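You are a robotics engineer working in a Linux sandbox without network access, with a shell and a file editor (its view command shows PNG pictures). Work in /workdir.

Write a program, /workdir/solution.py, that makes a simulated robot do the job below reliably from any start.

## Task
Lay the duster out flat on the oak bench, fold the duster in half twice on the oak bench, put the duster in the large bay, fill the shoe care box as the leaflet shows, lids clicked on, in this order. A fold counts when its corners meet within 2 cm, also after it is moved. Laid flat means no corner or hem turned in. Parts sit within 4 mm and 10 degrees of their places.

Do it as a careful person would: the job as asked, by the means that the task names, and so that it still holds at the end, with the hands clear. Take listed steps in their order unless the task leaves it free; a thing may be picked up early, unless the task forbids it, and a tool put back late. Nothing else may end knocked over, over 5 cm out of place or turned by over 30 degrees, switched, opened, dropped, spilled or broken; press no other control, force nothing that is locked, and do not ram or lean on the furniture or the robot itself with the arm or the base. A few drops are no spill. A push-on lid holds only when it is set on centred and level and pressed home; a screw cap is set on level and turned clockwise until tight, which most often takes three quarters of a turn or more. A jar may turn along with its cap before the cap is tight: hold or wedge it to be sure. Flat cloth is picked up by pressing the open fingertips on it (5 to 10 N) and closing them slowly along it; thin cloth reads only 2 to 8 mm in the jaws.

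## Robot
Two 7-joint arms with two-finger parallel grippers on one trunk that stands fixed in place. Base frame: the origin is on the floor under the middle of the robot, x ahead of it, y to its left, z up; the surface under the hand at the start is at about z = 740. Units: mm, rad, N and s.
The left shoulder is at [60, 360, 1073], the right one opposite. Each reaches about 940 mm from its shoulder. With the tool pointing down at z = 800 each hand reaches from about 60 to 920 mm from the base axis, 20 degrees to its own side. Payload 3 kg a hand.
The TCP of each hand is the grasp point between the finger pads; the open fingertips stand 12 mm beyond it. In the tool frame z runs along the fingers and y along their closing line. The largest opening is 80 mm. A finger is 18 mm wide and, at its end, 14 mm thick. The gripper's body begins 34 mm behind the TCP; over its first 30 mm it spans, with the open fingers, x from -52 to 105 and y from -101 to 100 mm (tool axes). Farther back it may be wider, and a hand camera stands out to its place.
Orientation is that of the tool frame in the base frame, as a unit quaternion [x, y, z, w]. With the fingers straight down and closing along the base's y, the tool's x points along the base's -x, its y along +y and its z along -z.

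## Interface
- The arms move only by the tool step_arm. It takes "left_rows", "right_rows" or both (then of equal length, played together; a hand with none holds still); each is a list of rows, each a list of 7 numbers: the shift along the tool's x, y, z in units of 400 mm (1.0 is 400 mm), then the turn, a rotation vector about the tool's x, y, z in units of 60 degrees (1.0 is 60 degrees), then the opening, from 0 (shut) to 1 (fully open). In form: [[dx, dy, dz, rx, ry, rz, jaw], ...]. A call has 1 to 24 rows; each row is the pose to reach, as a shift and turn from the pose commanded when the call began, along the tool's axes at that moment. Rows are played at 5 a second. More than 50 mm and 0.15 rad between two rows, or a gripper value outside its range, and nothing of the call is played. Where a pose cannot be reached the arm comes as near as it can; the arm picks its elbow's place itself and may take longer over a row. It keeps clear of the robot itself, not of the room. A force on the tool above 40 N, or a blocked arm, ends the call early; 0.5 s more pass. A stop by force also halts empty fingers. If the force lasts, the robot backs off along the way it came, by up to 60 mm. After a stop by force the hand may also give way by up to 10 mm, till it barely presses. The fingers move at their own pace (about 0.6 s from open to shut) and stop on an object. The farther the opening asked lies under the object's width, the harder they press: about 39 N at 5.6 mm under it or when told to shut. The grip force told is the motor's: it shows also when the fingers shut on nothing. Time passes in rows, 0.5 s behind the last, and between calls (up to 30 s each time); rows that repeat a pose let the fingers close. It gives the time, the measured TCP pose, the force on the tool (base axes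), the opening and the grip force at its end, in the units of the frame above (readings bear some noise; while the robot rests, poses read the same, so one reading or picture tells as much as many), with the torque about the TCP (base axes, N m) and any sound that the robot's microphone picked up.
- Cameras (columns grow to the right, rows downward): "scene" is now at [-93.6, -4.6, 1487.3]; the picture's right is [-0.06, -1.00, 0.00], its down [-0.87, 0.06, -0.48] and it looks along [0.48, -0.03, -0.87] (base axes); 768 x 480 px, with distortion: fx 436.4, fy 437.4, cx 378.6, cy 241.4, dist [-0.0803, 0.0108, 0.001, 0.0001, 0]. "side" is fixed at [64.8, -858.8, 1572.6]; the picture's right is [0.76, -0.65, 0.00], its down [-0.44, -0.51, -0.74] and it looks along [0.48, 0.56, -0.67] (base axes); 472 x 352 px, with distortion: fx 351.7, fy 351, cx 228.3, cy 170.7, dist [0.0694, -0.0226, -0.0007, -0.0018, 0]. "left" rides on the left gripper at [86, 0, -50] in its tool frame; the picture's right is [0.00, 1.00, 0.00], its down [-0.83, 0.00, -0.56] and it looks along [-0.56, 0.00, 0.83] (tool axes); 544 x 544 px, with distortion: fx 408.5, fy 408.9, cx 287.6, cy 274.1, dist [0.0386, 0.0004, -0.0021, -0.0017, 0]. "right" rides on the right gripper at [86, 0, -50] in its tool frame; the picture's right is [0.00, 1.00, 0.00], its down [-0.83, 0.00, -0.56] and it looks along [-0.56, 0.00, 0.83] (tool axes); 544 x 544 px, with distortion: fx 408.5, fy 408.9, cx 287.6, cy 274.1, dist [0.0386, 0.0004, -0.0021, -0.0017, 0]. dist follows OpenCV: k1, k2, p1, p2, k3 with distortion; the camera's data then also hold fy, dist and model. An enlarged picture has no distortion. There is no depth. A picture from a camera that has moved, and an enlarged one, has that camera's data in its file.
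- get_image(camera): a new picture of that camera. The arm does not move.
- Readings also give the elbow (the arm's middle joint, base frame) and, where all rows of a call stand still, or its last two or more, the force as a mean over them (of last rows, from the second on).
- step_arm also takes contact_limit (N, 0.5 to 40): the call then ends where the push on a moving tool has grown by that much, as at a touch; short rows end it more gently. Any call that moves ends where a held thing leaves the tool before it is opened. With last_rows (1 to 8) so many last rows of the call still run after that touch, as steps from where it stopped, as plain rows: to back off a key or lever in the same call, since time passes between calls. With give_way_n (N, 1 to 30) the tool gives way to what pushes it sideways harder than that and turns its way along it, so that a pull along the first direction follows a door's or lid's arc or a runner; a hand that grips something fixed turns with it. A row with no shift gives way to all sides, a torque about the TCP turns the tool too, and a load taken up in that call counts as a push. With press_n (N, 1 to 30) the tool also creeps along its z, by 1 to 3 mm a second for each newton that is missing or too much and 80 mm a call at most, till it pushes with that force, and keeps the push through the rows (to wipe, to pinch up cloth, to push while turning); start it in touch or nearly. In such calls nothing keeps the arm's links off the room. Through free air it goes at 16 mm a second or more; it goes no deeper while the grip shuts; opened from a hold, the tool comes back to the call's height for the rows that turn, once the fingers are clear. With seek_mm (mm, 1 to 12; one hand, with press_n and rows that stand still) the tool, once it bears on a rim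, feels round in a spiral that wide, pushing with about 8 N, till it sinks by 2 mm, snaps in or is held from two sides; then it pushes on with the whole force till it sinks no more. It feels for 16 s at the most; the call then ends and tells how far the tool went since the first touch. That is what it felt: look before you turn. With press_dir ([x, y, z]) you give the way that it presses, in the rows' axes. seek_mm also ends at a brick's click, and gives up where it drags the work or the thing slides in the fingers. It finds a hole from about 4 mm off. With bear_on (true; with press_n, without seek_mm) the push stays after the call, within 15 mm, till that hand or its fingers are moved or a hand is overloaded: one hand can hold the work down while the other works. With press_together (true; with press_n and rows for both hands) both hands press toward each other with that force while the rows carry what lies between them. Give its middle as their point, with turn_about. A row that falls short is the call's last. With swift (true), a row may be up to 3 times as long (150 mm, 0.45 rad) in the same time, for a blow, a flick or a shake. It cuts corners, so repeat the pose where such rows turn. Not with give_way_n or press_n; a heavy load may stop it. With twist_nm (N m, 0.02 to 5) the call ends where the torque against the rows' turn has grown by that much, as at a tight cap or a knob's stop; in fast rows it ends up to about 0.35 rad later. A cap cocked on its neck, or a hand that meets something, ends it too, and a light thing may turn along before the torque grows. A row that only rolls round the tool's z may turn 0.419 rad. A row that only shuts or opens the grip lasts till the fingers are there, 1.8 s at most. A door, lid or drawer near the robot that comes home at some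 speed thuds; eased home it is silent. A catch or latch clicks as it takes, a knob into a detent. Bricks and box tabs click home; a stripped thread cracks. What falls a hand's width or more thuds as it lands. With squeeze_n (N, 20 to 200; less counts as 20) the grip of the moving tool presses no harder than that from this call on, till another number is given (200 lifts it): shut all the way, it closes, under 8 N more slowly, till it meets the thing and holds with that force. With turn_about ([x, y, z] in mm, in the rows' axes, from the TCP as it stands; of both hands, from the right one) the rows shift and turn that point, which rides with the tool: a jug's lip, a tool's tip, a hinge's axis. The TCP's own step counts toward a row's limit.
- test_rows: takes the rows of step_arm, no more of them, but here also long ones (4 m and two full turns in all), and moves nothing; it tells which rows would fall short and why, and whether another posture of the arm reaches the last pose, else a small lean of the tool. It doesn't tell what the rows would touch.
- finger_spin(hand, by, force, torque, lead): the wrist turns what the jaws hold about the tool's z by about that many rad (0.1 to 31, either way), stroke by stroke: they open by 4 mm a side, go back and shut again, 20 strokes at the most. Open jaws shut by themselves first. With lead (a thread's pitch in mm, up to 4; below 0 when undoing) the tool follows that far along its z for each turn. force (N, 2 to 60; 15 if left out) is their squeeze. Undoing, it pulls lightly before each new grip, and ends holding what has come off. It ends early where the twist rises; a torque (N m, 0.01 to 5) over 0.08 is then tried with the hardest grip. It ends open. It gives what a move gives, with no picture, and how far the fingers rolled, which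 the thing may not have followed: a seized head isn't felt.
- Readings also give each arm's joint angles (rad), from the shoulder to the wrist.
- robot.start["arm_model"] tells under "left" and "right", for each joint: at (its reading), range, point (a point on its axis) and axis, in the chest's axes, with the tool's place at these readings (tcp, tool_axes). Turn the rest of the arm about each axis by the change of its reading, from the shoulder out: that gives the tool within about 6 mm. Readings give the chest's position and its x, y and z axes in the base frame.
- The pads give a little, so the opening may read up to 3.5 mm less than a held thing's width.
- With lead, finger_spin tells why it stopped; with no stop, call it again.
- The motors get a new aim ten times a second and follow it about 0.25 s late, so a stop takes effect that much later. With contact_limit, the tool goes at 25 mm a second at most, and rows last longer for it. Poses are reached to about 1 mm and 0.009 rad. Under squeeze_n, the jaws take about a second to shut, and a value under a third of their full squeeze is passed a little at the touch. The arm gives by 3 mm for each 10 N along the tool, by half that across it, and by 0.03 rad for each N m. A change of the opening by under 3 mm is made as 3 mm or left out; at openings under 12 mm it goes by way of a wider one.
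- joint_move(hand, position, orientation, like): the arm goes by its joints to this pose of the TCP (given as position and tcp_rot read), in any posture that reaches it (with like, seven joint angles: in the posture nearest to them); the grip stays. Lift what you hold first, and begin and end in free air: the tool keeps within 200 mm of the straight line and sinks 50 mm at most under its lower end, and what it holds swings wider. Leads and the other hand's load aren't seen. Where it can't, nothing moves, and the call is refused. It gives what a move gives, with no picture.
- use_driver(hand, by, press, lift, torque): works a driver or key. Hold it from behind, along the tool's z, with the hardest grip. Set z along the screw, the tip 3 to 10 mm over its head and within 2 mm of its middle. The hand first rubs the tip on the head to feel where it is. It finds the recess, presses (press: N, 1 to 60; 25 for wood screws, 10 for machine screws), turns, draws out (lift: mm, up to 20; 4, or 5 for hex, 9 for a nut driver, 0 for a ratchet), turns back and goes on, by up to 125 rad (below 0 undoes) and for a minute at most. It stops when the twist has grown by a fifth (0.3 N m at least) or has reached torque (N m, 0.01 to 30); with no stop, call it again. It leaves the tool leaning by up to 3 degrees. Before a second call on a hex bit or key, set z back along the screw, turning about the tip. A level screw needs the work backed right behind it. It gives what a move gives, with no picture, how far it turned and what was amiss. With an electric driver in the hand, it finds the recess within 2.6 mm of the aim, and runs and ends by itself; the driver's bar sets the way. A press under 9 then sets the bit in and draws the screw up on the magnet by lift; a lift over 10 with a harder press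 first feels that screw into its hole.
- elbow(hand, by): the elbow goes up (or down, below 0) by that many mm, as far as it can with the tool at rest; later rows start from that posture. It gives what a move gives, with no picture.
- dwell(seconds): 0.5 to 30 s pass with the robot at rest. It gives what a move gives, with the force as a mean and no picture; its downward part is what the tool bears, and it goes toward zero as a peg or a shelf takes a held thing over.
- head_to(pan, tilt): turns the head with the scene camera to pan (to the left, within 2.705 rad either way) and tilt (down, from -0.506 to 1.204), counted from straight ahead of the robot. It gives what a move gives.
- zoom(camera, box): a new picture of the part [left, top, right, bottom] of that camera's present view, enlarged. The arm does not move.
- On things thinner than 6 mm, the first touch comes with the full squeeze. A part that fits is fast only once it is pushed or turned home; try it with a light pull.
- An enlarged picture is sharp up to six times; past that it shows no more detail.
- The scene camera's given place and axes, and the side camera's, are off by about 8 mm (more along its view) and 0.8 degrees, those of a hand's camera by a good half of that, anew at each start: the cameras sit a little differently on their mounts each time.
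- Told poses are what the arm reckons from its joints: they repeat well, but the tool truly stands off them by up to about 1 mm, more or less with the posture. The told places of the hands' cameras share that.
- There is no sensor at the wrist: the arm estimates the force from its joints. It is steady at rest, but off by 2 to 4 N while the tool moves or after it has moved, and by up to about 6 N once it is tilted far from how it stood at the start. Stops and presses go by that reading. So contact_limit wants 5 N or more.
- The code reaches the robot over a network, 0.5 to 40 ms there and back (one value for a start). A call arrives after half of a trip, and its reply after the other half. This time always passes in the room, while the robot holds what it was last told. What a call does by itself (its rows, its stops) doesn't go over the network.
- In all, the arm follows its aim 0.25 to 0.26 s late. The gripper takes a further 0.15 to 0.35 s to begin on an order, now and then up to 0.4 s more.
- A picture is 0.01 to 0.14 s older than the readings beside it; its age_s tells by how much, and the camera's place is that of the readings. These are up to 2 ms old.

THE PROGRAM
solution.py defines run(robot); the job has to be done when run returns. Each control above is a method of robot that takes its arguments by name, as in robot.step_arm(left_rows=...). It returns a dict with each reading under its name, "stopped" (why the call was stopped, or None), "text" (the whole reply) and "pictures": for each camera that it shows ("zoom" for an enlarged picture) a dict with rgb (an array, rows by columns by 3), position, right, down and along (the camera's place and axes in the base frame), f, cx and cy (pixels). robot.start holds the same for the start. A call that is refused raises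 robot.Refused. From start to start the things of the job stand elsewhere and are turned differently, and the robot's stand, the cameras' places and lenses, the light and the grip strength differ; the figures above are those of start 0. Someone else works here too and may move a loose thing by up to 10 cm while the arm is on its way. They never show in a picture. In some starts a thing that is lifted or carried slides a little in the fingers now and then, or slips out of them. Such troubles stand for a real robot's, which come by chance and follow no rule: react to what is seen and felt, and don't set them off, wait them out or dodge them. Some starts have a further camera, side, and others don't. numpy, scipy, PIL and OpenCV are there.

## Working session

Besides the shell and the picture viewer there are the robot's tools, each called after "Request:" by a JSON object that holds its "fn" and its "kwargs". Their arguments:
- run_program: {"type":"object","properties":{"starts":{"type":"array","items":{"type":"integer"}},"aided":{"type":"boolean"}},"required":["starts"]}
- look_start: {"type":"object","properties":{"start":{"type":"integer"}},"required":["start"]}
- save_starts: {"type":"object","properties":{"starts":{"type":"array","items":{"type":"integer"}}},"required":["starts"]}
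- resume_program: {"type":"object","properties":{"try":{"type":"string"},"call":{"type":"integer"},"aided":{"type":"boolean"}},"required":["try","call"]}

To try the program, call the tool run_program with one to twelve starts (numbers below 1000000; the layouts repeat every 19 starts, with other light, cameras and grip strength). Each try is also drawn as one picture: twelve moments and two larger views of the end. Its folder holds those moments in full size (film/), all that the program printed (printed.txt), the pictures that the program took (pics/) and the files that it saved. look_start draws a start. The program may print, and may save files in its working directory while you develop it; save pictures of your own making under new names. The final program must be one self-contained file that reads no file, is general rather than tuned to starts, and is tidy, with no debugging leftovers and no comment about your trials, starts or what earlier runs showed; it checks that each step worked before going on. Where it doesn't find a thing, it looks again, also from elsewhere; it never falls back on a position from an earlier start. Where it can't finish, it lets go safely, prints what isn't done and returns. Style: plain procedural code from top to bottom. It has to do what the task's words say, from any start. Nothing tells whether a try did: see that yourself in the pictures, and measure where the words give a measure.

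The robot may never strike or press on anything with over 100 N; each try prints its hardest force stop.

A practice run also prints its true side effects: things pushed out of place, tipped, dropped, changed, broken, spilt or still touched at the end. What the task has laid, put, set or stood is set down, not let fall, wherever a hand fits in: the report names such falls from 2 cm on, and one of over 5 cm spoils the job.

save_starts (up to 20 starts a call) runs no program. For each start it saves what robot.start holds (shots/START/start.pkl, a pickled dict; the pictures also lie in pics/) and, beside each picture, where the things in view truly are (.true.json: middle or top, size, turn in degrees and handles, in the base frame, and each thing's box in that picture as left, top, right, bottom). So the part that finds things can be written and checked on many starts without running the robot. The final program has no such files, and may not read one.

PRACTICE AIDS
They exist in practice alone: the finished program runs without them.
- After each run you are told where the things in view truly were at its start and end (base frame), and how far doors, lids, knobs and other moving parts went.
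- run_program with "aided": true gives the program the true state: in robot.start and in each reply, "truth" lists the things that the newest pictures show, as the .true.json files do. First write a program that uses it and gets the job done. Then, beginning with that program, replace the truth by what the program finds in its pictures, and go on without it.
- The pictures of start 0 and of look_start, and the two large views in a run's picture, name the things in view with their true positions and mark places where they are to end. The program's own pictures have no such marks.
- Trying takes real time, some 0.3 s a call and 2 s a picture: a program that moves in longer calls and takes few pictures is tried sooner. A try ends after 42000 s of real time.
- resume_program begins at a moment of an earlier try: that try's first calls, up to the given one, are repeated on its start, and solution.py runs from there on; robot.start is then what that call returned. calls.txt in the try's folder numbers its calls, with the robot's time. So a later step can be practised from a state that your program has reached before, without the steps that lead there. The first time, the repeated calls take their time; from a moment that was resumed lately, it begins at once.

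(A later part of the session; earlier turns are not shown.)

```bash
cd /workdir; cat src/d_work.py
```

```text
# ---------------------------------------------------------------- handling the duster

def has_cloth(hand):
    return now.jaw[hand] == 0 and opening(hand) > 0.6


def carry(ways, step=45.0):
    """A move with cloth in the hands."""
    go(ways, step)
    if any(not has_cloth(hand) or np.linalg.norm(position(hand) - way[-1][0]) > 15 for hand, way in ways.items()):
        raise Stuck('the duster slipped or caught')


def rolled(turn, way, degrees):
    """The rotation with the finger on the side of a bearing lowered."""
    return Rot.from_rotvec(np.radians(degrees) * unit(way + 90)) * turn


def drawn_back(p, turn, least=0):
    """The rotation, tipped so that the wrist stays clear of the trunk."""
    return Rot.from_rotvec([0, max(np.radians(least), np.arcsin(np.clip((380 - p[0]) / 210, 0, 0.65))), 0]) * turn


def touch_down(grips, jaw, height):
    travel({hand: [(at(p, BENCH + 60), leaned(hand, p, turn), jaw)] for hand, (p, turn) in grips.items()})
    go({hand: [(at(p, BENCH + height), None, None)] for hand, (p, _) in grips.items()}, step=25)


def let_fall(hands, jaw, lift=100):
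    """Opens the fingers on the bench and draws back."""
    play({hand: [(position(hand) - lift * t * now.turn[hand].apply(UP), now.turn[hand], jaw) for t in (0, 0, 0.2, 0.6, 1)]
          for hand in hands})


def pinched(hands, thinnest=0.6):
    """Whether all these hands have a hem; if not, they let go again."""
    if any(now.reading[hand + '_gripper_force'] < 25 for hand in hands):
        stay(hands, 2, 0, squeeze_n=60)
    note('pinched', [(hand, position(hand), opening(hand)) for hand in hands])
    if all(thinnest < opening(hand) < 14 for hand in hands):
        if rise(hands, 4) or all(map(has_cloth, hands)) and rise(hands, 4):
            return True
    let_fall(hands, 40)
    return False


def pinch(grips, jaw=40, height=16):
    """Presses the open fingertips on the cloth and closes them along it."""
    touch_down(grips, jaw, height)
    play({hand: [(position(hand), now.turn[hand], wide) for wide in [jaw] * (height - 13) + [0]] for hand in grips},
         press_n=7, squeeze_n=60)
    return pinched(list(grips))


def work_place():
    """The middle of the far hem of a duster that is spread between the box and the tray."""
    right, left = placed(BOX_RIM[:, :3], now.box)[:, 1].max() + 165, now.tray[:, 1].min() - 180
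    x = min(now.edge + 305, max(660, now.edge + 285), now.leaflet[0] - 100)
    return np.array([x, min(max(40, right), left), BENCH])


def raised_tip(hand, first, tip):
    """A tip of the outline in a first picture, found again by a hand's camera and placed at its true height."""
    pic = picture(hand)
    note_keep(hand[0], pic)
    rim = outline(pic, tip.at, 110)
    best, least = tip, 12.0
    for other in tips(rim) if rim is not None else []:
        slopes = [(view['at'] - t.at) / (view['at'][2] - t.at[2]) for view, t in ((first, tip), (pic, other))]
        gap, closing = other.at - tip.at, slopes[0] - slopes[1]
        height = np.clip(gap @ closing / (closing @ closing + 0.02), 0, 25)
        miss = np.linalg.norm(gap - height * closing)
        if miss < least and abs(wrap(other.inward - tip.inward)) < 40:
            other.at = other.at + height * slopes[1]
            other.inward += wrap(tip.inward - other.inward) / 2
            best, least = other, miss
    note_corner('tip %s %s' % (_fmt([least, best.inward, *best.hems]), _fmt([tip.flaw, tip.inward])), best.at)
    return best


def take_corner(hand, way, across):
    """Pinches the corner that sticks out farthest along a bearing: across its first hem, or else by its point."""
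    for deeper in (0, 0, 2, 3):
        pic, rim = look_at_duster()
        found = [tip for tip in tips(rim) if tip.flaw < 6] or tips(rim)
        if not found:
            break
        tip = max(found, key=lambda tip: tip.at @ unit(way) - 5 * tip.flaw)
        turn = leaned(hand, tip.at, facing(tip.inward + (-45 if across else 90)))
        travel({hand: [(at(tip.at, BENCH + 160), turn, 40)]})
        travel({hand: [(at(tip.at, BENCH + 105), None, None)]})
        tip = raised_tip(hand, pic, tip)
        if across:
            heading = tip.hems[0] - 8
            if pinch({hand: (tip.at + 14 * unit(heading) + (11 + deeper) * unit(heading + 90), facing(heading))}):
                return
        elif pinch({hand: (tip.at + (11 + deeper) * unit(tip.inward), facing(tip.inward + 90))}):
            return
        park(hand)
    raise Stuck('no corner of the duster could be picked up')


def lay_out(headings):
    """Hangs the duster from two corners, pulls their hem taut and draws it over the bench's edge onto the bench."""
    far, y, _ = work_place()

    def held_at(x, half, z):
        return {hand: (p, drawn_back(p, facing(headings[hand])), None)
                for hand in HANDS for p in [np.array([x, y + SIDE[hand] * half, BENCH + z])]}

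    x = now.edge + 130
    carry(together({hand: (position(hand) + 120 * UP, None, None) for hand in HANDS},
                   held_at(x, 92, 355), held_at(x, 107, 355)), 38)
    go(together(held_at(x, 146, 355)), step=10, contact_limit=7)
    half = apart(position('left'), position('right')) / 2 - 3
    note('span', 2 * half + 6)
    way = [(now.edge - 25, 355), (now.edge - 25, 245), (now.edge + 30, 160), (now.edge + 110, 90), (far - 60, 55), (far, 22)]
    carry(together(*(held_at(x, half, z) for x, z in way)), 32)
    let_fall(HANDS, 36)
    now.duster = np.array([far - 135, y, BENCH])


def smooth_corner(hand, way):
    """Presses down the ridge that a hand has left beneath it in a hem which faces along a bearing."""
    p, out = at(position(hand), BENCH), unit(way)
    go({hand: [(p + 11 * out + z * UP, None, 0) for z in (50, 30)]})
    go({hand: [(p + 5 * out + 24 * UP, None, None), (p + out + 14 * UP, None, None)]}, step=4)
    stay([hand], 3, press_n=6)
    move(hand, p + 110 * UP, jaw=60)


def spread_duster():
    """Lays the duster out flat and gives its outline."""
    for _ in range(3):
        take_corner('left', -45, across=False)
        p = position('left')
        carry({'left': [(p + 70 * UP, None, None), (at(p + [30, 155, 0], BENCH + 110), facing(-70), None)]}, 35)
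        take_corner('right', -105, across=True)
        lay_out({'left': 68, 'right': 65})
        smooth_corner('right', -25)
        park(*HANDS)
        flat = folded_as(DUSTER, DUSTER, 2)
        if flat is not None:
            return flat
    raise Stuck('the duster does not lie flat')


def slide_duster(shape, goal, heading, turn):
    """Slides and turns the folded duster on the bench under the right hand's fingertips."""
    travel({'right': [(at(shape.middle, BENCH + 110), facing(heading), 80)]})
    move('right', at(shape.middle, BENCH + 23), step=30)
    stay(['right'], 5, press_n=7)
    note('slide from', position('right')[2], force('right')[2], turn)
    p, rows = position('right'), min(20, int(max(abs(turn) / 6, apart(shape.middle, goal) / 18)) + 2)
    play({'right': [(p + at(goal - shape.middle, 0) * t, facing(heading + turn * min(1, t / 0.85)), 80)
                    for t in np.linspace(0, 1, rows + 1)]}, press_n=7)
    rise(['right'], 70)
    park('right')
    now.duster = goal


def turn_strip(strip):
    """Turns the strip so that it points away from the robot, with its fold on the left."""
    off = strip.yaw - 90
    for _ in range(4):
        slide_duster(strip, work_place() - [125, 0, 0], off + 90, -off)
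        strip = folded_as(DUSTER, DUSTER / 2 - 2, 6)
        if strip is None:
            raise Stuck('the first fold has come apart')
        off = strip.yaw
        if abs(off) < 8 and apart(strip.middle, work_place() - [125, 0, 0]) < 40:
            break
    return strip


def gather(hands, wide, narrow):
    """Presses the open fingertips on the cloth and raises a pleat between them."""
    go({hand: [(at(position(hand), BENCH + 21), None, wide)] for hand in hands}, step=25)
    stay(hands, 6, press_n=7)
    play({hand: [(position(hand), now.turn[hand], jaw) for jaw in (wide, narrow)] for hand in hands}, press_n=7, squeeze_n=60)


def clamp(hands):
    """Shuts the fingers on a pleat once they are off the bench."""
    go({hand: [(at(position(hand), BENCH + 26), None, max(13, opening(hand)))] for hand in hands})
    stay(hands, 2, 0, squeeze_n=60)


def fold(shape, pitch, trail, style=None):
    """Lifts the duster by its middle, so that its halves hang together, and draws them over the bench's edge onto it."""
    note('M', style, trail, 'true-est', (np.mean(true_things('duster')[0]['own_corners'], 0) - shape.middle)[0])
    way, half = shape.yaw + 1, shape.sides[1::2].mean() / 2 - 21
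    hands = HANDS
    if style == 'single':
        hands, half, pitch, way = ['right'], 0, 0, shape.yaw
    middle = shape.middle + (0 if style is None else 3 * unit(way + 90))
    touch_down({hand: (middle + half * unit(way + 90 * SIDE[hand]), facing(way - 90 * SIDE[hand], pitch))
                for hand in hands}, 44 if style == 'twice' else 80, 40)
    if style == 'left':
        gather(['left'], 80, 13)
        clamp(['left'])
        note_hand('right', 'closed0')
        gather(['right'], 80, 13)
    elif style == 'lead':
        gather(['left'], 80, 50)
        note_hand('right', 'closed0')
        go({'right': [(at(position('right'), BENCH + 21), None, 80)]}, step=25)
        stay(HANDS, 6, press_n=7)
        play({hand: [(position(hand), now.turn[hand], jaw) for jaw in (now.jaw[hand], 13)] for hand in hands}, press_n=7, squeeze_n=60)
    elif style == 'twice':
        gather(HANDS, 44, 18)
        note_hand('right', 'closed0')
        go({hand: [(at(position(hand), BENCH + z), None, jaw) for z, jaw in ((26, 18), (30, 66), (30, 66), (30, 66))] for hand in hands})
        gather(HANDS, 66, 13)
    else:
        gather(hands, 80, 13)
    note_hand('right', 'closed1')
    if style and len(hands) > 1: note_keep('l', picture('left'))
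    clamp(['right'] if style == 'left' else hands)
    if style: note_hand('right', 'closed2')
    if not pinched(hands):
        raise Stuck("the duster's middle could not be picked up")
    x, y, _ = np.mean([position(hand) for hand in hands], axis=0)

    def held_at(x, y, z, way=0.0, least=0):
        return {hand: (p, drawn_back(p, facing(way - 90 * SIDE[hand], pitch), least), None)
                for hand in hands for p in [at([x, y, 0] + half * unit(way + 90 * SIDE[hand]), BENCH + z)]}

    lane = max(y, -75) if pitch else y
    carry(together(held_at(x, y, 90, way), held_at(x, y, 175, way), held_at(now.edge - 28, lane, 175, 0, trail)), 25)
    note_hand('right', 'hang'); note([opening(hand) for hand in hands])
    way = ((-28, 95), (0, 78), (60, 65), (185, 45), (220, 28))
    carry(together(*(held_at(now.edge + x, lane, z, 0, trail) for x, z in way)), 18)
    if style: note_hand('right', 'landed2')
    let_fall(hands, 36)
    go({hand: [(position(hand) + [0, 30 * SIDE[hand], 40], None, 80)] for hand in hands})
    park(*hands)
    now.duster = np.array([now.edge + 175, lane, BENCH])


def fold_twice(flat):
    """Folds the duster, turns it and folds it again; gives its outline."""
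    fold(flat, 0, 8)
    strip = folded_as(DUSTER / 2, DUSTER, 6)
    if strip is None:
        raise Stuck('the first fold is not even')
    fold(turn_strip(strip), 10, 0, ('left', 'single', 'twice', 'lead')[variant() % 4])
    return packet_seen(180)


def packet_seen(yaw):
    packet = folded_as(DUSTER / 2, DUSTER / 2 + 2, 8, yaw)
    if packet is None:
        raise Stuck('the duster does not lie folded in four')
    return packet


def beside_bay(packet, distance):
    """Slides the folded duster to a distance from the bay's middle, its fold toward it; gives its outline there."""
    for _ in range(4):
        bay, yaw = placed(BAY, now.box)[0], now.box[3] + 90
        way = next((way for way in yaw + np.arange(20) if (bay + distance * unit(way))[0] + 76 * np.abs(unit(way)).sum()
                    < now.leaflet[0] - 12), yaw + 20)
        if apart(packet.middle, bay + distance * unit(way)) < 14 and abs(way - packet.yaw) < 7:
            break
        slide_duster(packet, bay + distance * unit(way), 25 - (way - packet.yaw) / 2, way - packet.yaw)
        packet = packet_seen(way)
    return packet


def take_by_fold(packet):
    """Pinches the crest of the second fold without pressing on it; tells whether both its layers are held."""
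    crest, way = (packet.corners[0] + packet.corners[3]) / 2, packet.yaw
    for deeper, thinnest in ((0, 0.6), (3, 0.6), (6, 0.6)):
        travel({'right': [(at(crest, BENCH + 120), facing(way - 90), 30)]})
        pic = picture('right')
        note_keep('r', pic)
        rim = outline(pic, crest, 110, 8, strict=True)
        line = None if rim is None else hem(rim, crest, way + 90, -45, 45)
        if line is None:
            break
        note('spine', crossing(line, (crest, unit(way))) - crest, bearing(line[1]) - way - 90)
        crest = crossing(line, (crest, unit(way)))
        touch_down({'right': (crest + (8 + deeper) * unit(way), rolled(facing(way - 90), way + 180, 3))}, 30 + 2 * deeper, 20 - deeper * 0.7)
        stay(['right'], 2, 0, squeeze_n=60)
        if pinched(['right'], thinnest):
            return True
    park('right')
    return False


def stow_duster(packet):
    """Draws the folded duster by its fold over the wall of the large bay and lays it inside."""
    for _ in range(1):
        packet = beside_bay(packet, 222)
        if take_by_fold(packet):
            break
        packet = packet_seen(packet.yaw)
    else:
        raise Stuck('the folded duster could not be picked up')

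    def over_bay(y, z, share):
        way = now.box[3] + 90 + share * (packet.yaw - now.box[3] - 90)
        turn = rolled(facing(way - 90), way, 14 * (1 - share))
        return at(placed(BAY, now.box)[0] + y * unit(way), BENCH + z), turn, None

    carry({'right': [(at(position('right') - 10 * unit(packet.yaw), BENCH + 50), facing(packet.yaw - 90), None),
                     over_bay(105, 75, 1)]}, 22)
    if place_seen(picture('right'), now.box) is None:
        now.box = max((now.box, 0.3), spot_box(close_up(now.box, 260), now.box, 220), key=lambda found: found[1])[0]
        note('box moved', now.box)
    carry({'right': [over_bay(*point) for point in ((50, 75, 1), (5, 57, 0.7), (-46, 41, 0.3), (-66, 29, 0))]}, 22)
    let_fall(['right'], 30)
    park('right')
    _dev.yaw = now.box[3] + 90
    find_box()
    if not duster_in_bay():
        raise Stuck('the duster does not lie inside the bay')
```

```bash
cd /workdir; cat src/a_core.py; cat src/d_outline.py; cat src/f_run.py
```

```text
"""Folds the duster, lays it in the shoe care box and fills the box as its leaflet shows.

Lengths are in mm in the robot's base frame, angles in degrees. A thing's pose is (x, y, z, yaw).
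A hand's heading is the way it faces: its camera is behind, and its fingers close across that way.
"""
from types import SimpleNamespace

import cv2
import numpy as np
from scipy import ndimage
from scipy.optimize import least_squares
from scipy.spatial.transform import Rotation as Rot

BENCH = 740.0
HANDS = ('left', 'right')
SIDE = {'left': 1, 'right': -1}
SHOULDER = {'left': np.array([60.0, 360.0, 1073.0]), 'right': np.array([60.0, -360.0, 1073.0])}
DOWN = Rot.from_quat([0, 1, 0, 0])
UP = np.array([0.0, 0.0, 1.0])
COLOURS = ('black', 'brown', 'cream')

now = SimpleNamespace()  # the robot, its last readings and what has been found so far


class Stuck(Exception):
    """A step that could not be done."""


# ---------------------------------------------------------------- geometry

def unit(degrees):
    return np.array([np.cos(np.radians(degrees)), np.sin(np.radians(degrees)), 0.0])


def bearing(v):
    return float(np.degrees(np.arctan2(v[1], v[0])))


def wrap(degrees, centre=0.0, span=360.0):
    return (degrees - centre + span / 2) % span - span / 2 + centre


def at(p, z):
    return np.array([p[0], p[1], z], float)


def apart(p, q):
    """Distance as seen from above."""
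    return float(np.hypot(p[0] - q[0], p[1] - q[1]))


def facing(heading, pitch=0.0):
    """Tool pointing down; a positive pitch swings the fingers forward."""
    return Rot.from_euler('ZY', [heading, -pitch], degrees=True) * DOWN


def placed(points, poses, shift=1):
    """Points of a thing's own frame in the base frame, for one pose or many."""
    poses = np.asarray(poses, float)[..., None, :]
    c, s = np.cos(np.radians(poses[..., 3])), np.sin(np.radians(poses[..., 3]))
    x, y, z = np.atleast_2d(np.asarray(points, float)).T
    return np.stack([c * x - s * y, s * x + c * y, z + 0 * c], -1) + shift * poses[..., :3]


def grid(pose, reach, steps):
    axes = [c + np.arange(-round(r / s), round(r / s) + 1) * s for c, r, s in zip(pose, reach, steps)]
    return np.stack(np.meshgrid(*axes, indexing='ij'), -1)


# ---------------------------------------------------------------- moving

def position(hand):
    return np.array(now.reading[hand + '_position'], float)


def rotation(hand):
    return Rot.from_quat(now.reading[hand + '_tcp_rot'])


def opening(hand):
    return now.reading[hand + '_opening']


def force(hand):
    return np.array(now.reading[hand + '_contact_force'], float)


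def split(hand, turn):
    """A tool's rotation as its lean and its heading, the heading counted within the wrist's range."""
    turn = turn * DOWN.inv()
    x, y, z, w = turn.as_quat()
    heading = np.radians(wrap(np.degrees(2 * np.arctan2(z, w)), -50 * SIDE[hand]))
    return np.r_[(turn * Rot.from_rotvec(-heading * UP)).as_rotvec()[:2], heading]


def heading_of(hand):
    return float(np.degrees(split(hand, now.turn[hand])[2]))


def joined(v):
    return Rot.from_rotvec([v[0], v[1], 0]) * Rot.from_rotvec(v[2] * UP) * DOWN


def play(paths, **options):
    """Plays each hand's list of (position, rotation, opening); tells whether all of it was played."""
    for i in range(0, len(next(iter(paths.values()))), 24):
        rows = {}
        for hand, path in paths.items():
            back = now.turn[hand].inv()
            rows[hand + '_rows'] = [
                [*(back.apply(p - position(hand)) / 400).tolist(),
                 *((back * turn).as_rotvec() / np.radians(60)).tolist(), float(np.clip(jaw / 80, 0, 1))]
                for p, turn, jaw in path[i:i + 24]]
        now.reading = now.robot.step_arm(**rows, **options)
        whole = not now.reading['stopped'] and 'out of reach' not in now.reading['text']
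        for hand, path in paths.items():
            p, turn, now.jaw[hand] = path[i:i + 24][-1]
            astray = (rotation(hand).inv() * turn).magnitude() > (0.06 if 'press_n' in options else 0.02)
            now.turn[hand] = turn if whole and not astray else rotation(hand)
            if (astray or np.linalg.norm(position(hand) - p) > 6) and not options: note('  miss', hand, position(hand) - p, (rotation(hand).inv() * turn).magnitude())
        if not whole:
            return False
    return True


def go(ways, step=45.0, **options):
    """Takes hands together through waypoints (position, rotation, opening); None keeps what was before."""
    paths = {hand: [] for hand in ways}
    last = {hand: (position(hand), now.turn[hand], now.jaw[hand]) for hand in ways}
    for stage in zip(*ways.values()):
        goal = {hand: tuple(old if new is None else new for old, new in zip(last[hand], point))
                for hand, point in zip(ways, stage)}
        begin, end = ({hand: np.r_[pose[hand][0], split(hand, pose[hand][1])] for hand in ways} for pose in (last, goal))
        rows = 1 + int(max(max(np.linalg.norm(d[:3]) / step, np.linalg.norm(d[3:]) / 0.14)
                           for d in (end[hand] - begin[hand] for hand in ways)))
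        for hand in ways:
            paths[hand] += [(v[:3], joined(v[3:]), goal[hand][2]) for v in np.linspace(begin[hand], end[hand], rows + 1)[1:]]
        last = goal
    return play(paths, **options)


def together(*stages):
    """Stages, each with a waypoint for every hand, as the hands' ways."""
    return {hand: [stage[hand] for stage in stages] for hand in stages[0]}


def move(hand, p=None, turn=None, jaw=None, **options):
    return go({hand: [(p, turn, jaw)]}, **options)


def stay(hands, rows, jaw=None, **options):
    """Keeps hands where they are for some rows."""
    return play({hand: [(position(hand), now.turn[hand], now.jaw[hand] if jaw is None else jaw)] * rows
                 for hand in hands}, **options)


def rise(hands, by, jaw=None):
    return go({hand: [(position(hand) + by * UP, None, jaw)] for hand in hands})


def untwist(hand, p=None, turn=None):
    """Takes an arm to a pose, or leaves its hand where it is, in the posture with the elbow on top."""
    p, turn = position(hand) if p is None else p, now.turn[hand] if turn is None else turn
    like = [0, 0, 0, 2.2, 0, 1, float(split(hand, turn)[2])]
    try:
        now.reading = now.robot.joint_move(hand=hand, position=np.asarray(p, float).tolist(),
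                                           orientation=turn.as_quat().tolist(), like=like)
    except now.robot.Refused as refusal:
        note('refused', refusal)
        return False
    now.turn[hand] = turn if (rotation(hand).inv() * turn).magnitude() < 0.02 else rotation(hand)
    note('untwisted', hand, now.reading[hand + '_joint angles'])
    return True


def travel(ways, step=45.0):
    """A move through free air that has to arrive; an arm that falls short goes on alone."""
    if go(ways, step):
        return
    if now.reading['stopped'] and 'left the tool' not in now.reading['text']:
        raise Stuck('a hand ran into something')
    for hand, way in ways.items():
        p, turn, jaw = (next((point[i] for point in way[::-1] if point[i] is not None), None) for i in range(3))
        if not move(hand, p, turn, jaw) and not (untwist(hand) and move(hand, p, turn, jaw)):
            raise Stuck('the %s hand does not get where it should' % hand)


def leaned(hand, p, turn):
    """The rotation, tipped as far as the arm needs it to reach a place far from its shoulder."""
    way = at(np.subtract(p, SHOULDER[hand]), 0)
    out = np.arcsin(np.clip((np.linalg.norm(way) - 784) / 200, 0, 0.5))
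    return Rot.from_rotvec(np.cross(way, UP) / np.linalg.norm(way) * out) * turn


def park(*hands):
    """Lifts hands and draws them aside, out of the head camera's view of the bench."""
    travel({hand: [(at(position(hand), max(position(hand)[2], BENCH + 150)), None, None),
                   ([520, 380 * SIDE[hand], BENCH + 340], facing(0), None)] for hand in hands})
    for hand in hands:
        if abs(now.reading[hand + '_joint angles'][2]) > 0.3:
            untwist(hand)


# ---------------------------------------------------------------- seeing the duster

DUSTER = 294.0  # the length of its hems


def orange(pic, points):
    """Above zero where a point has the duster's colour: pinker than oak in its sheen, deeper in its folds."""
    bright, red, yellow = np.moveaxis(tones_at(pic, points), -1, 0)
    sheen = red - 0.2 * yellow + 0.25 * bright - 0.045
    deep = (red + 0.4 * yellow + 0.38 * np.maximum(bright, -1.0) - 0.25) / 3
    overexposed = np.where(bright + red + pic['oak'][:2].sum() > 5.53, (yellow - 0.1) / 2, -1)
    return np.where(in_view(pic, points), np.clip(np.max([sheen, deep, overexposed], axis=0), -0.06, 0.3), -0.06)


def behind_box(pic, points):
    rim_high = points + (pic['at'] - points) * (BENCH + 36 - points[..., 2:]) / (pic['at'][2] - points[..., 2:])
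    return np.any([(np.abs(from_box(p))[..., :2] < [163, 108]).all(-1) for p in (points, rim_high)], axis=0)


def cloth_mask(pic, points, strict):
    """Where the duster shows. Strictly, a sharp edge has to part it from wood that is tinted by its light."""
    score = orange(pic, points)
    mask = ndimage.gaussian_filter(np.minimum(score, 0.06), 0.8) > 0
    if not strict or mask.sum() < 2500:
        return mask
    score = ndimage.gaussian_filter(score, 1.0)
    sure = ndimage.binary_erosion(score > 0.35 * np.percentile(score[mask], 70), iterations=2)
    seeds = np.where(sure, 2, ndimage.binary_erosion(score < -0.01, border_value=1)).astype(np.int32)
    colours = cv2.GaussianBlur(tones_at(pic, points), (0, 0), 0.7) * [50, 260, 120] + [128, 60, 80]
    return cv2.watershed(np.clip(colours, 0, 255).astype(np.uint8), seeds) == 2


def outline(pic, centre, reach, z=2.0, strict=False, beside_box=True):
    """The duster's outline as it shows on a level plane: a point for each mm, anticlockwise; else None."""
    points = plane(centre[0] - reach, centre[0] + reach, centre[1] - reach, centre[1] + reach, BENCH + z, 1)
    disc = cv2.getStructuringElement(cv2.MORPH_ELLIPSE, (7, 7))
    mask = cloth_mask(pic, points, strict)
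    mask[[0, -1]] = mask[:, [0, -1]] = False
    if beside_box:
        mask &= ~behind_box(pic, points)
    mask = ndimage.binary_fill_holes(cv2.morphologyEx(mask.astype(np.uint8), cv2.MORPH_CLOSE, disc)).astype(np.uint8)
    core = largest_patch(cv2.morphologyEx(mask, cv2.MORPH_OPEN, disc, iterations=3)).astype(np.uint8)
    if core.sum() < 2500:
        return None
    mask &= cv2.dilate(core, disc, iterations=5)
    rim = max(cv2.findContours(mask, cv2.RETR_EXTERNAL, cv2.CHAIN_APPROX_NONE)[0], key=len)[:, 0]
    rim = ndimage.gaussian_filter1d(points[rim[:, 1], rim[:, 0]], 1.0, axis=0, mode='wrap')
    along = np.r_[0, np.cumsum(np.linalg.norm(np.diff(rim, axis=0), axis=1))]
    return np.stack([np.interp(np.arange(along[-1]), along, v) for v in rim.T], 1)


def line_through(points):
    """A point and the direction of the straight line that most of the points follow, in their order."""
    dx, dy, x, y = cv2.fitLine(points[:, :2].astype(np.float32), cv2.DIST_L1, 0, 0.01, 0.001)[:, 0]
    way = np.array([dx, dy, 0.0])
    return np.array([x, y, points[0, 2]], float), way * np.sign(way @ (points[-1] - points[0]))


def crossing(a, b):
    (p, u), (q, v) = a, b
    return p + u * np.cross(q - p, v)[2] / np.cross(u, v)[2]


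def hem(rim, p, way, begin, end, within=20):
    """The line that an outline follows near a stretch of the line from p along a bearing; else None."""
    along, across = (rim - p) @ unit(way), (rim - p) @ unit(way + 90)
    aligned_with = np.abs((np.roll(rim, -3, 0) - np.roll(rim, 3, 0)) @ unit(way)) > 4.5
    near = np.flatnonzero((along > begin) & (along < end) & (np.abs(across) < within) & aligned_with)
    return line_through(rim[near[np.argsort(along[near])]]) if len(near) > 0.45 * (end - begin) else None


def tips(rim):
    """An outline's points that may be corners, with the bearings of their hems and how far from square they are."""
    ahead, behind = np.roll(rim, -14, 0) - rim, rim - np.roll(rim, 14, 0)
    bend = np.degrees(np.arctan2(np.cross(behind, ahead)[:, 2], (behind * ahead).sum(1)))
    found = []
    for i in np.flatnonzero((bend > 50) & (bend == ndimage.maximum_filter1d(bend, 25, mode='wrap'))):
        sides = [np.take(rim, i + way * np.arange(4, 26), 0, mode='wrap') for way in (1, -1)]
        lines = [line_through(side) for side in sides]
        angle = wrap(bearing(lines[1][1]) - bearing(lines[0][1]), 180)
        if 35 < angle < 135 and apart(crossing(*lines), rim[i]) < 7:
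            crooked = sum(np.abs(np.cross(side - p, way)[:, 2]).mean() for side, (p, way) in zip(sides, lines))
            found.append(SimpleNamespace(
                at=crossing(*lines), hems=[bearing(way) for _, way in lines], inward=bearing(lines[0][1]) + angle / 2,
                flaw=abs(angle - 90) / 15 + 2 * crooked + apart(crossing(*lines), rim[i]) / 2))
    return found


def sheet(rim, yaw=0.0):
    """An outline as four straight sides, anticlockwise from the near right corner for one who faces along yaw.

    Gives the corners, the sides' lengths and how far the outline strays from them; None if it has no such sides.
    """
    middle, size, turn = cv2.minAreaRect(rim[:, :2].astype(np.float32))
    yaw = wrap(turn, yaw, 90)
    size = np.array(size[::-1] if round((yaw - turn) / 90) % 2 else size)
    rough = placed(np.c_[size / 2 * [[-1, -1], [1, -1], [1, 1], [-1, 1]], np.zeros(4)], [*middle, rim[0, 2], yaw])
    lines = [hem(rim, rough[i], yaw + 90 * i, 0.12 * size[i % 2], 0.88 * size[i % 2]) for i in range(4)]
    if any(line is None for line in lines):
        return None
    corners = np.array([crossing(lines[i - 1], lines[i]) for i in range(4)])
    inside = np.min([np.cross(way, rim - p)[:, 2] for p, way in lines], axis=0)
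    return SimpleNamespace(
        corners=corners, middle=corners.mean(0), stray=float(np.abs(inside).max()),
        sides=np.array([apart(corners[i], corners[i - 3]) for i in range(4)]),
        yaw=yaw + np.mean([wrap(bearing(way) - yaw - 90 * i) for i, (_, way) in enumerate(lines)]))


def look_at_duster(z=2.0):
    """A picture and the duster's outline in it, looked for where it was last and then all round."""
    for pic, reach in zip(views(now.duster, 240), (240, 330, 330)):
        rim = outline(pic, now.duster, reach, z)
        note_keep('s', pic)
        if rim is not None and np.abs(rim - now.duster)[:, :2].max() < reach - 4:
            now.duster = (rim.min(0) + rim.max(0)) / 2
            return pic, rim
    raise Stuck('the duster is not in sight')


def folded_as(length, width, z, yaw=0.0):
    """The duster's four sides if it lies on the bench as a rectangle of about this size and height; else None."""
    look_at_bench()
    pic, rim = look_at_duster(z)
    for rim in (rim, outline(pic, now.duster, 240, z, strict=True)):
        shape = None if rim is None else sheet(rim, yaw)
        note_sheet(shape)
        if shape and np.abs(shape.sides - [length, width] * 2).max() < 3 + 4 * z and shape.stray < 5 + 2.5 * z:
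            return shape
    return None


def duster_in_bay():
    """Whether the duster shows as a small square within the bay's walls."""
    bay = placed(BAY, now.box)[0]
    for pic in views(bay, 240):
        rim = outline(pic, bay, 220, 16, strict=True, beside_box=False)
        note_keep('s', pic)
        if rim is not None:
            rim = from_box(rim) - BAY
            note('bay', _cloth(), rim.min(0)[:2], rim.max(0)[:2])
            if (np.abs(rim[:, :2]) < [102, 108]).all() and np.ptp(rim[:, :2], axis=0).min() > 115:
                return True
    return False


# ---------------------------------------------------------------- the job

def get_bearings():
    for pan, tilt in ((0.0, 0.9), (0.08, 0.85), (-0.08, 0.95)):
        now.mount = {camera: np.zeros(6) for camera in (*HANDS, 'scene')}
        try:
            return survey(pan, tilt)
        except Stuck as trouble:
            note('survey', trouble)
            last = trouble
    raise last


def stand_clear():
    """Lowers what a hand still holds till it bears on something, lets go and takes the hands away."""
    for hand in HANDS:
        if now.jaw[hand] == 0 and opening(hand) > 0.6:
            move(hand, at(position(hand), BENCH + 25), step=5, contact_limit=6)
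        stay([hand], 3, min(80, opening(hand) + 16))
    for hand in HANDS:
        move(hand, at(position(hand), max(position(hand)[2], BENCH + 200)))
        move(hand, [520, 380 * SIDE[hand], BENCH + 340], facing(0))


def run(robot):
    now.robot, now.reading, now.stowed, now.sideways = robot, robot.start, [], []
    now.turn, now.jaw = {hand: rotation(hand) for hand in HANDS}, {hand: opening(hand) for hand in HANDS}
    names = [(kind, colour) for kind in ('tin', 'lid') for colour in COLOURS]
    names += [('brush', 'brown'), ('dauber', 'cream'), ('dauber', 'black')]
    left_to_do = ['laying the duster flat', 'folding it', 'putting it in the bay'] + ['the %s %s' % name[::-1] for name in names]
    try:
        get_bearings()
        note('edge', now.edge, now.leaflet, work_place(), 'VARIANT', variant()); note_save()
        flat = spread_duster()
        left_to_do.pop(0); note_save()
        packet = fold_twice(flat)
        left_to_do.pop(0); note_save()
        stow_duster(packet)
        left_to_do.pop(0); note_save()
        for name in names:
            note('=====', name)
            fill(name)
            left_to_do.pop(0); note_save()
        left_to_do += ['the %s %s' % name[::-1] for name in out_of_place()]
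        left_to_do += [] if duster_in_bay() else ['putting the duster in the bay']
    except (Stuck, robot.Refused) as trouble:
        print('Stopped:', trouble)
    stand_clear()
    print('Not done: ' + ', '.join(left_to_do) if left_to_do else 'All done.')
```

```bash
cd /workdir; cat dev/hook.py; cat dev/ml.sh; cat dev/build.sh; diff dev/d_work_061.py.txt src/d_work.py | head -150
```

```text
import os, re, sys, time, json, pickle, traceback
_log = open('log.txt', 'w')
_t0 = time.time()
NAME = {'tin': 'polish tin', 'lid': 'polish lid', 'brush': 'shining brush', 'dauber': 'polish dauber', 'fallen dauber': 'polish dauber'}
def _fmt(x):
    if isinstance(x, np.ndarray): x = x.tolist()
    if isinstance(x, (float, np.floating)): return ('%.2f' if abs(x) < 1 else '%.1f') % x
    if isinstance(x, (list, tuple)): return '[' + ','.join(_fmt(v) for v in x) + ']'
    return str(x)
def note(*a):
    _log.write('%d|%.0f ' % (_dev.calls, _dev.time) + ' '.join(_fmt(x) for x in a) + '\n'); _log.flush()
_dev = SimpleNamespace(calls=0, time=0, truth=[], pics=0)
def startno():
    m = re.search(r'start(\d+)', os.getcwd())
    return int(m.group(1)) if m else int(os.environ.get('MOCK', 0))
def true_things(name): return [x for x in _dev.truth if x['name'] == NAME.get(name, name)]
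def truth(kind, near):
    t = true_things(kind)
    if not t: return ''
    t = min(t, key=lambda x: apart(x['centre'], near))
    return 'true-est ' + _fmt([t['centre'][0] - near[0], t['centre'][1] - near[1], t['foot_top_z'][1] - near[2]]) + ' tilt %s' % t['tilt']
def truth_box(pose, found):
    t = true_things('shoe care box')
    if not t: return ''
    p = placed(from_box(pose[:3]), [*t[0]['centre'][:2], BENCH, wrap(t[0]['yaw'] + 90, now.box[3], 180)])[0]
    return 'true-est ' + _fmt((p - found[:3])[:2])
class _Wrap:
    def __init__(s, robot): s._r = robot; s.start = robot.start; s.Refused = robot.Refused
    def __getattr__(s, name):
        def call(**kw):
            r = getattr(s._r, name)(**kw); _dev.calls += 1; _dev.time = r.get('time', _dev.time)
            if r.get('pictures'):
                _dev.pics += 1
                t = r.get('truth'); _dev.truth = (t['things'] if isinstance(t, dict) else t) or []
            elif name != 'test_rows':
                extra = [l for l in r['text'].split('\n') if l and not l.startswith(('left_', 'right_', 'time', 'chest', 'head', 'left joints', 'right joints', 'stops so far')) and 'as much as was asked' not in l]
                if extra: note('  TEXT', ' / '.join(e[:230] for e in extra))
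            return r
        return call
def note_save():
    pickle.dump({k: v for k, v in vars(now).items() if k not in ('robot', 'reading')}, open('state_%03d.pkl' % _dev.calls, 'wb'))
def _load(robot, f):
    vars(now).update(pickle.load(open('/workdir/runs/' + f, 'rb'))); now.robot, now.reading = robot, robot.start
def _begin(robot):
    now.robot, now.reading, now.stowed, now.sideways = robot, robot.start, [], []
    now.turn = {hand: rotation(hand) for hand in HANDS}; now.jaw = {hand: 80 for hand in HANDS}
    now.mount = {camera: np.zeros(6) for camera in ('left', 'right', 'scene')}
def note_keep(name, pic):
    d = {k: v for k, v in pic.items() if isinstance(k, str)}; d['truth'] = _dev.truth
    pickle.dump(d, open('my_%03d%s.pkl' % (_dev.calls, name), 'wb'))
def note_corner(tag, p):
    d = true_things('duster')
    if not d: return note('corner', tag, p)
    c = np.array(d[0]['own_corners']); near = [i for i in range(4) if apart(c[i], p) < 40]
    note('corner', tag, p, 'true-est', ['c%d' % i + _fmt((c[i] - p).round().astype(int)) for i in near])
def _layers(d):
    c = np.array(d[0]['own_corners'], float)
    return c[[1, 2, 3, 0]]   # top, bottom, second, third
def _cloth():
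    d = true_things('duster')
    if not d: return ''
    c = np.array(d[0]['own_corners']); pairs = [(i, j) for i in range(4) for j in range(i)]
    far = max(np.linalg.norm(c[i] - c[j]) for i, j in pairs); flat = max(apart(c[i], c[j]) for i, j in pairs); l = _layers(d)
    m = [1, -_dev.side, 1]
    if far < 80: return 'SPREAD %.0f/%.0f' % (far, flat) + _fmt((placed(l[:3] - l[3], [0, 0, 0, -_dev.yaw]) * m).round().astype(int)) + ' z%d' % l[3][2]
    if d[0]['lies_open'] < 0.6 and apart(c[0], c[1]) < 70: return 'FOLD1 L' + _fmt(placed(c[1] - c[0], [0, 0, 0, -_dev.yaw])[0].round().astype(int)) + ' R' + _fmt(placed(c[2] - c[3], [0, 0, 0, -_dev.yaw])[0].round().astype(int)) + _fmt(c[[0, 3], 2].astype(int))
    return 'OPEN %s ' % d[0]['lies_open'] + _fmt(c.astype(int))
_dev.yaw = 0; _dev.side = 1
def note_sheet(s):
    if s is not None: _dev.yaw = s.yaw
    note(_cloth(), s and (s.sides.round().astype(int), round(s.stray), round(s.yaw)))
def note_cloth(tag):
    note_keep('d', close_up(now.duster, 240)); note(tag, _cloth())
def note_hand(hand, tag):
    note_keep(hand[0], picture(hand)); d = true_things('duster')
    if d:
        c = np.array(d[0]['own_corners']); p = at(position(hand), BENCH)
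        c = _layers(d); note(tag, ['TB23'[i] + _fmt(((c[i] - p) * [-1, 1, 1]).round().astype(int)) for i in (0, 3, 2, 1) if apart(c[i], p) < 185])
def note_drop(hand, name, way):
    if (hand, *name) in _dev.drop:
        _dev.drop.remove((hand, *name)); p = at(position(hand), way[0][0][2]); share = 0.45 + 0.1 * (variant() % 5)
        a, b = p + (way[0][0] - p) * share, p + (way[0][0] - p) * (share + 0.2)
        go({hand: [(p, None, None), (a, None, None), (b, None, 40)]}, step=25); note('DROP', hand, name); way[:] = [(b, now.turn[hand], None)]
def note_aim(name, offset):
    if not _dev.truth: return
    note_keep('a', picture('right')); t, b = true_things(name[0]), true_things('shoe care box')
    if not t or not b: return
    t = min(t, key=lambda x: np.linalg.norm(np.array(x['centre']) - position('right')))
    g = placed(from_box(home(name)[:3]), [*b[0]['centre'][:2], BENCH, wrap(b[0]['yaw'] + 90, now.box[3], 180)])[0]
    top = position('right') + rotation('right').apply(offset)
    note('AIM', name[0], placed([t['centre'][0] - g[0], t['centre'][1] - g[1], t['foot_top_z'][1] - top[2]], [0, 0, 0, -heading_of('right')])[0], 'tilt', t['tilt'], 'side', np.median(now.sideways or [0]))
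_dev.drop = []
def variant(): return STARTS.index(startno()) if startno() in globals().get('STARTS', []) else 0
_run = globals().get('run')
def print(*a): note('PRINT', *a)
def run(robot):
    try: (globals().get('main') or _run)(_Wrap(robot))
    except Exception:
        note(traceback.format_exc())
    note('END real', time.time() - _t0)
#!/bin/bash
# usage: ml.sh run [grep -v]: fold log
for d in $(ls -d /workdir/runs/$1_start* | sort -V); do echo -n "== ${d##*start} "; grep -E "PRINT|Error|TEXT stopped" $d/log.txt | cut -d' ' -f2- | cut -c1-75 | tr '\n' ';'; echo
sed -n '/ span /,/=====/p' $d/log.txt | grep -vE "TEXT|place|box|untwisted|END|slide from|spine|PRINT|span|corner tip|^[0-9|]* \[[0-9.,]*\]$|${2:-zzz}" | cut -d' ' -f2- | sed -E 's/pinched \[\[(right|left),\[[^]]*,([0-9.]*)\],([0-9.]*)\]\]/P z\2 o\3/; s/pinched .*\],([0-9.]*)\],.*\],([0-9.]*)\]\]/P \1 \2/; s/(bay .*) z7.*/\1/; s/SPREAD /S/; s/ z74. \[\[/ (/; s/^(OPEN [0-9.]*) .*/\1/; s/^(closed|hang|landed)[0-9]? \[2\[.*//; s/^(FOLD1 L.*R\[[^]]*\]).*/\1/; s/true-est/e/' | grep . | cut -c1-110 | uniq | awk '{printf "%s%s", $0, (length($0) > 40 ? "\n  " : "; ")} END {print ""}'; done
#!/bin/bash
# usage: dev/build.sh [extra experiment file]
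cd /workdir; cat src/[a-z]_*.py dev/hook.py $@ > solution.py; python3 -m py_compile solution.py && echo built
169c169
<         strip = folded_as(DUSTER, DUSTER / 2 - 2, 4)
---
>         strip = folded_as(DUSTER, DUSTER / 2 - 2, 6)
178c178,191
< def fold(shape, pitch, trail):
---
> def gather(hands, wide, narrow):
>     """Presses the open fingertips on the cloth and raises a pleat between them."""
>     go({hand: [(at(position(hand), BENCH + 21), None, wide)] for hand in hands}, step=25)
>     stay(hands, 6, press_n=7)
>     play({hand: [(position(hand), now.turn[hand], jaw) for jaw in (wide, narrow)] for hand in hands}, press_n=7, squeeze_n=60)
> 
> 
> def clamp(hands):
>     """Shuts the fingers on a pleat once they are off the bench."""
>     go({hand: [(at(position(hand), BENCH + 26), None, max(13, opening(hand)))] for hand in hands})
>     stay(hands, 2, 0, squeeze_n=60)
> 
> 
> def fold(shape, pitch, trail, style=None):
180,187c193,218
<     note('M', pitch, trail, 'true-est', (np.mean(true_things('duster')[0]['own_corners'], 0) - shape.middle)[0])
<     way, half = shape.yaw, shape.sides[1::2].mean() / 2 - 21
<     touch_down({hand: (shape.middle + half * unit(way + 90 * SIDE[hand]), facing(way - 90 * SIDE[hand], pitch))
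<                 for hand in HANDS}, 80, 21)
< 
<     # The fingers raise a tall pleat while they press, and shut on it only when they are off the bench.
<     stay(HANDS, 6, press_n=7)
<     play({hand: [(position(hand), now.turn[hand], jaw) for jaw in (80, 13)] for hand in HANDS}, press_n=7, squeeze_n=60)
---
>     note('M', style, trail, 'true-est', (np.mean(true_things('duster')[0]['own_corners'], 0) - shape.middle)[0])
>     way, half = shape.yaw + 1, shape.sides[1::2].mean() / 2 - 21
>     hands = HANDS
>     if style == 'single':
>         hands, half, pitch, way = ['right'], 0, 0, shape.yaw
>     middle = shape.middle + (0 if style is None else 3 * unit(way + 90))
>     touch_down({hand: (middle + half * unit(way + 90 * SIDE[hand]), facing(way - 90 * SIDE[hand], pitch))
>                 for hand in hands}, 44 if style == 'twice' else 80, 40)
>     if style == 'left':
>         gather(['left'], 80, 13)
>         clamp(['left'])
>         note_hand('right', 'closed0')
>         gather(['right'], 80, 13)
>     elif style == 'lead':
>         gather(['left'], 80, 50)
>         note_hand('right', 'closed0')
>         go({'right': [(at(position('right'), BENCH + 21), None, 80)]}, step=25)
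>         stay(HANDS, 6, press_n=7)
>         play({hand: [(position(hand), now.turn[hand], jaw) for jaw in (now.jaw[hand], 13)] for hand in hands}, press_n=7, squeeze_n=60)
>     elif style == 'twice':
>         gather(HANDS, 44, 18)
>         note_hand('right', 'closed0')
>         go({hand: [(at(position(hand), BENCH + z), None, jaw) for z, jaw in ((26, 18), (30, 66), (30, 66), (30, 66))] for hand in hands})
>         gather(HANDS, 66, 13)
>     else:
>         gather(hands, 80, 13)
189,192c220,223
<     go({hand: [(at(position(hand), BENCH + 26), None, max(13, opening(hand)))] for hand in HANDS})
<     stay(HANDS, 2, 0, squeeze_n=60)
<     note_hand('right', 'closed2')
<     if not pinched(HANDS):
---
>     if style and len(hands) > 1: note_keep('l', picture('left'))
>     clamp(['right'] if style == 'left' else hands)
>     if style: note_hand('right', 'closed2')
>     if not pinched(hands):
194c225
<     x, y, _ = (position('left') + position('right')) / 2
---
>     x, y, _ = np.mean([position(hand) for hand in hands], axis=0)
198c229
<                 for hand in HANDS for p in [at([x, y, 0] + half * unit(way + 90 * SIDE[hand]), BENCH + z)]}
---
>                 for hand in hands for p in [at([x, y, 0] + half * unit(way + 90 * SIDE[hand]), BENCH + z)]}
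202c233
<     note_hand('right', 'hang'); note([opening(hand) for hand in HANDS])
---
>     note_hand('right', 'hang'); note([opening(hand) for hand in hands])
205,208c236,239
<     note_hand('right', 'landed2')
<     let_fall(HANDS, 36)
<     go({hand: [(position(hand) + [0, 30 * SIDE[hand], 40], None, 80)] for hand in HANDS})
<     park(*HANDS)
---
>     if style: note_hand('right', 'landed2')
>     let_fall(hands, 36)
>     go({hand: [(position(hand) + [0, 30 * SIDE[hand], 40], None, 80)] for hand in hands})
>     park(*hands)
214,215c245,246
<     fold(flat, 0, 15)
<     strip = folded_as(DUSTER / 2, DUSTER, 4)
---
>     fold(flat, 0, 8)
>     strip = folded_as(DUSTER / 2, DUSTER, 6)
218c249
<     fold(turn_strip(strip), 10, (0, 8)[variant() % 2])
---
>     fold(turn_strip(strip), 10, 0, ('left', 'single', 'twice', 'lead')[variant() % 4])
245c276
<     for deeper, thinnest in ((0, 2.6), (3, 2.6), (6, 0.6)):
---
>     for deeper, thinnest in ((0, 0.6), (3, 0.6), (6, 0.6)):
275c306,307
<         return at(placed(BAY, now.box)[0] + y * unit(way), BENCH + z), facing(way - 90), None
---
>         turn = rolled(facing(way - 90), way, 14 * (1 - share))
>         return at(placed(BAY, now.box)[0] + y * unit(way), BENCH + z), turn, None
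```

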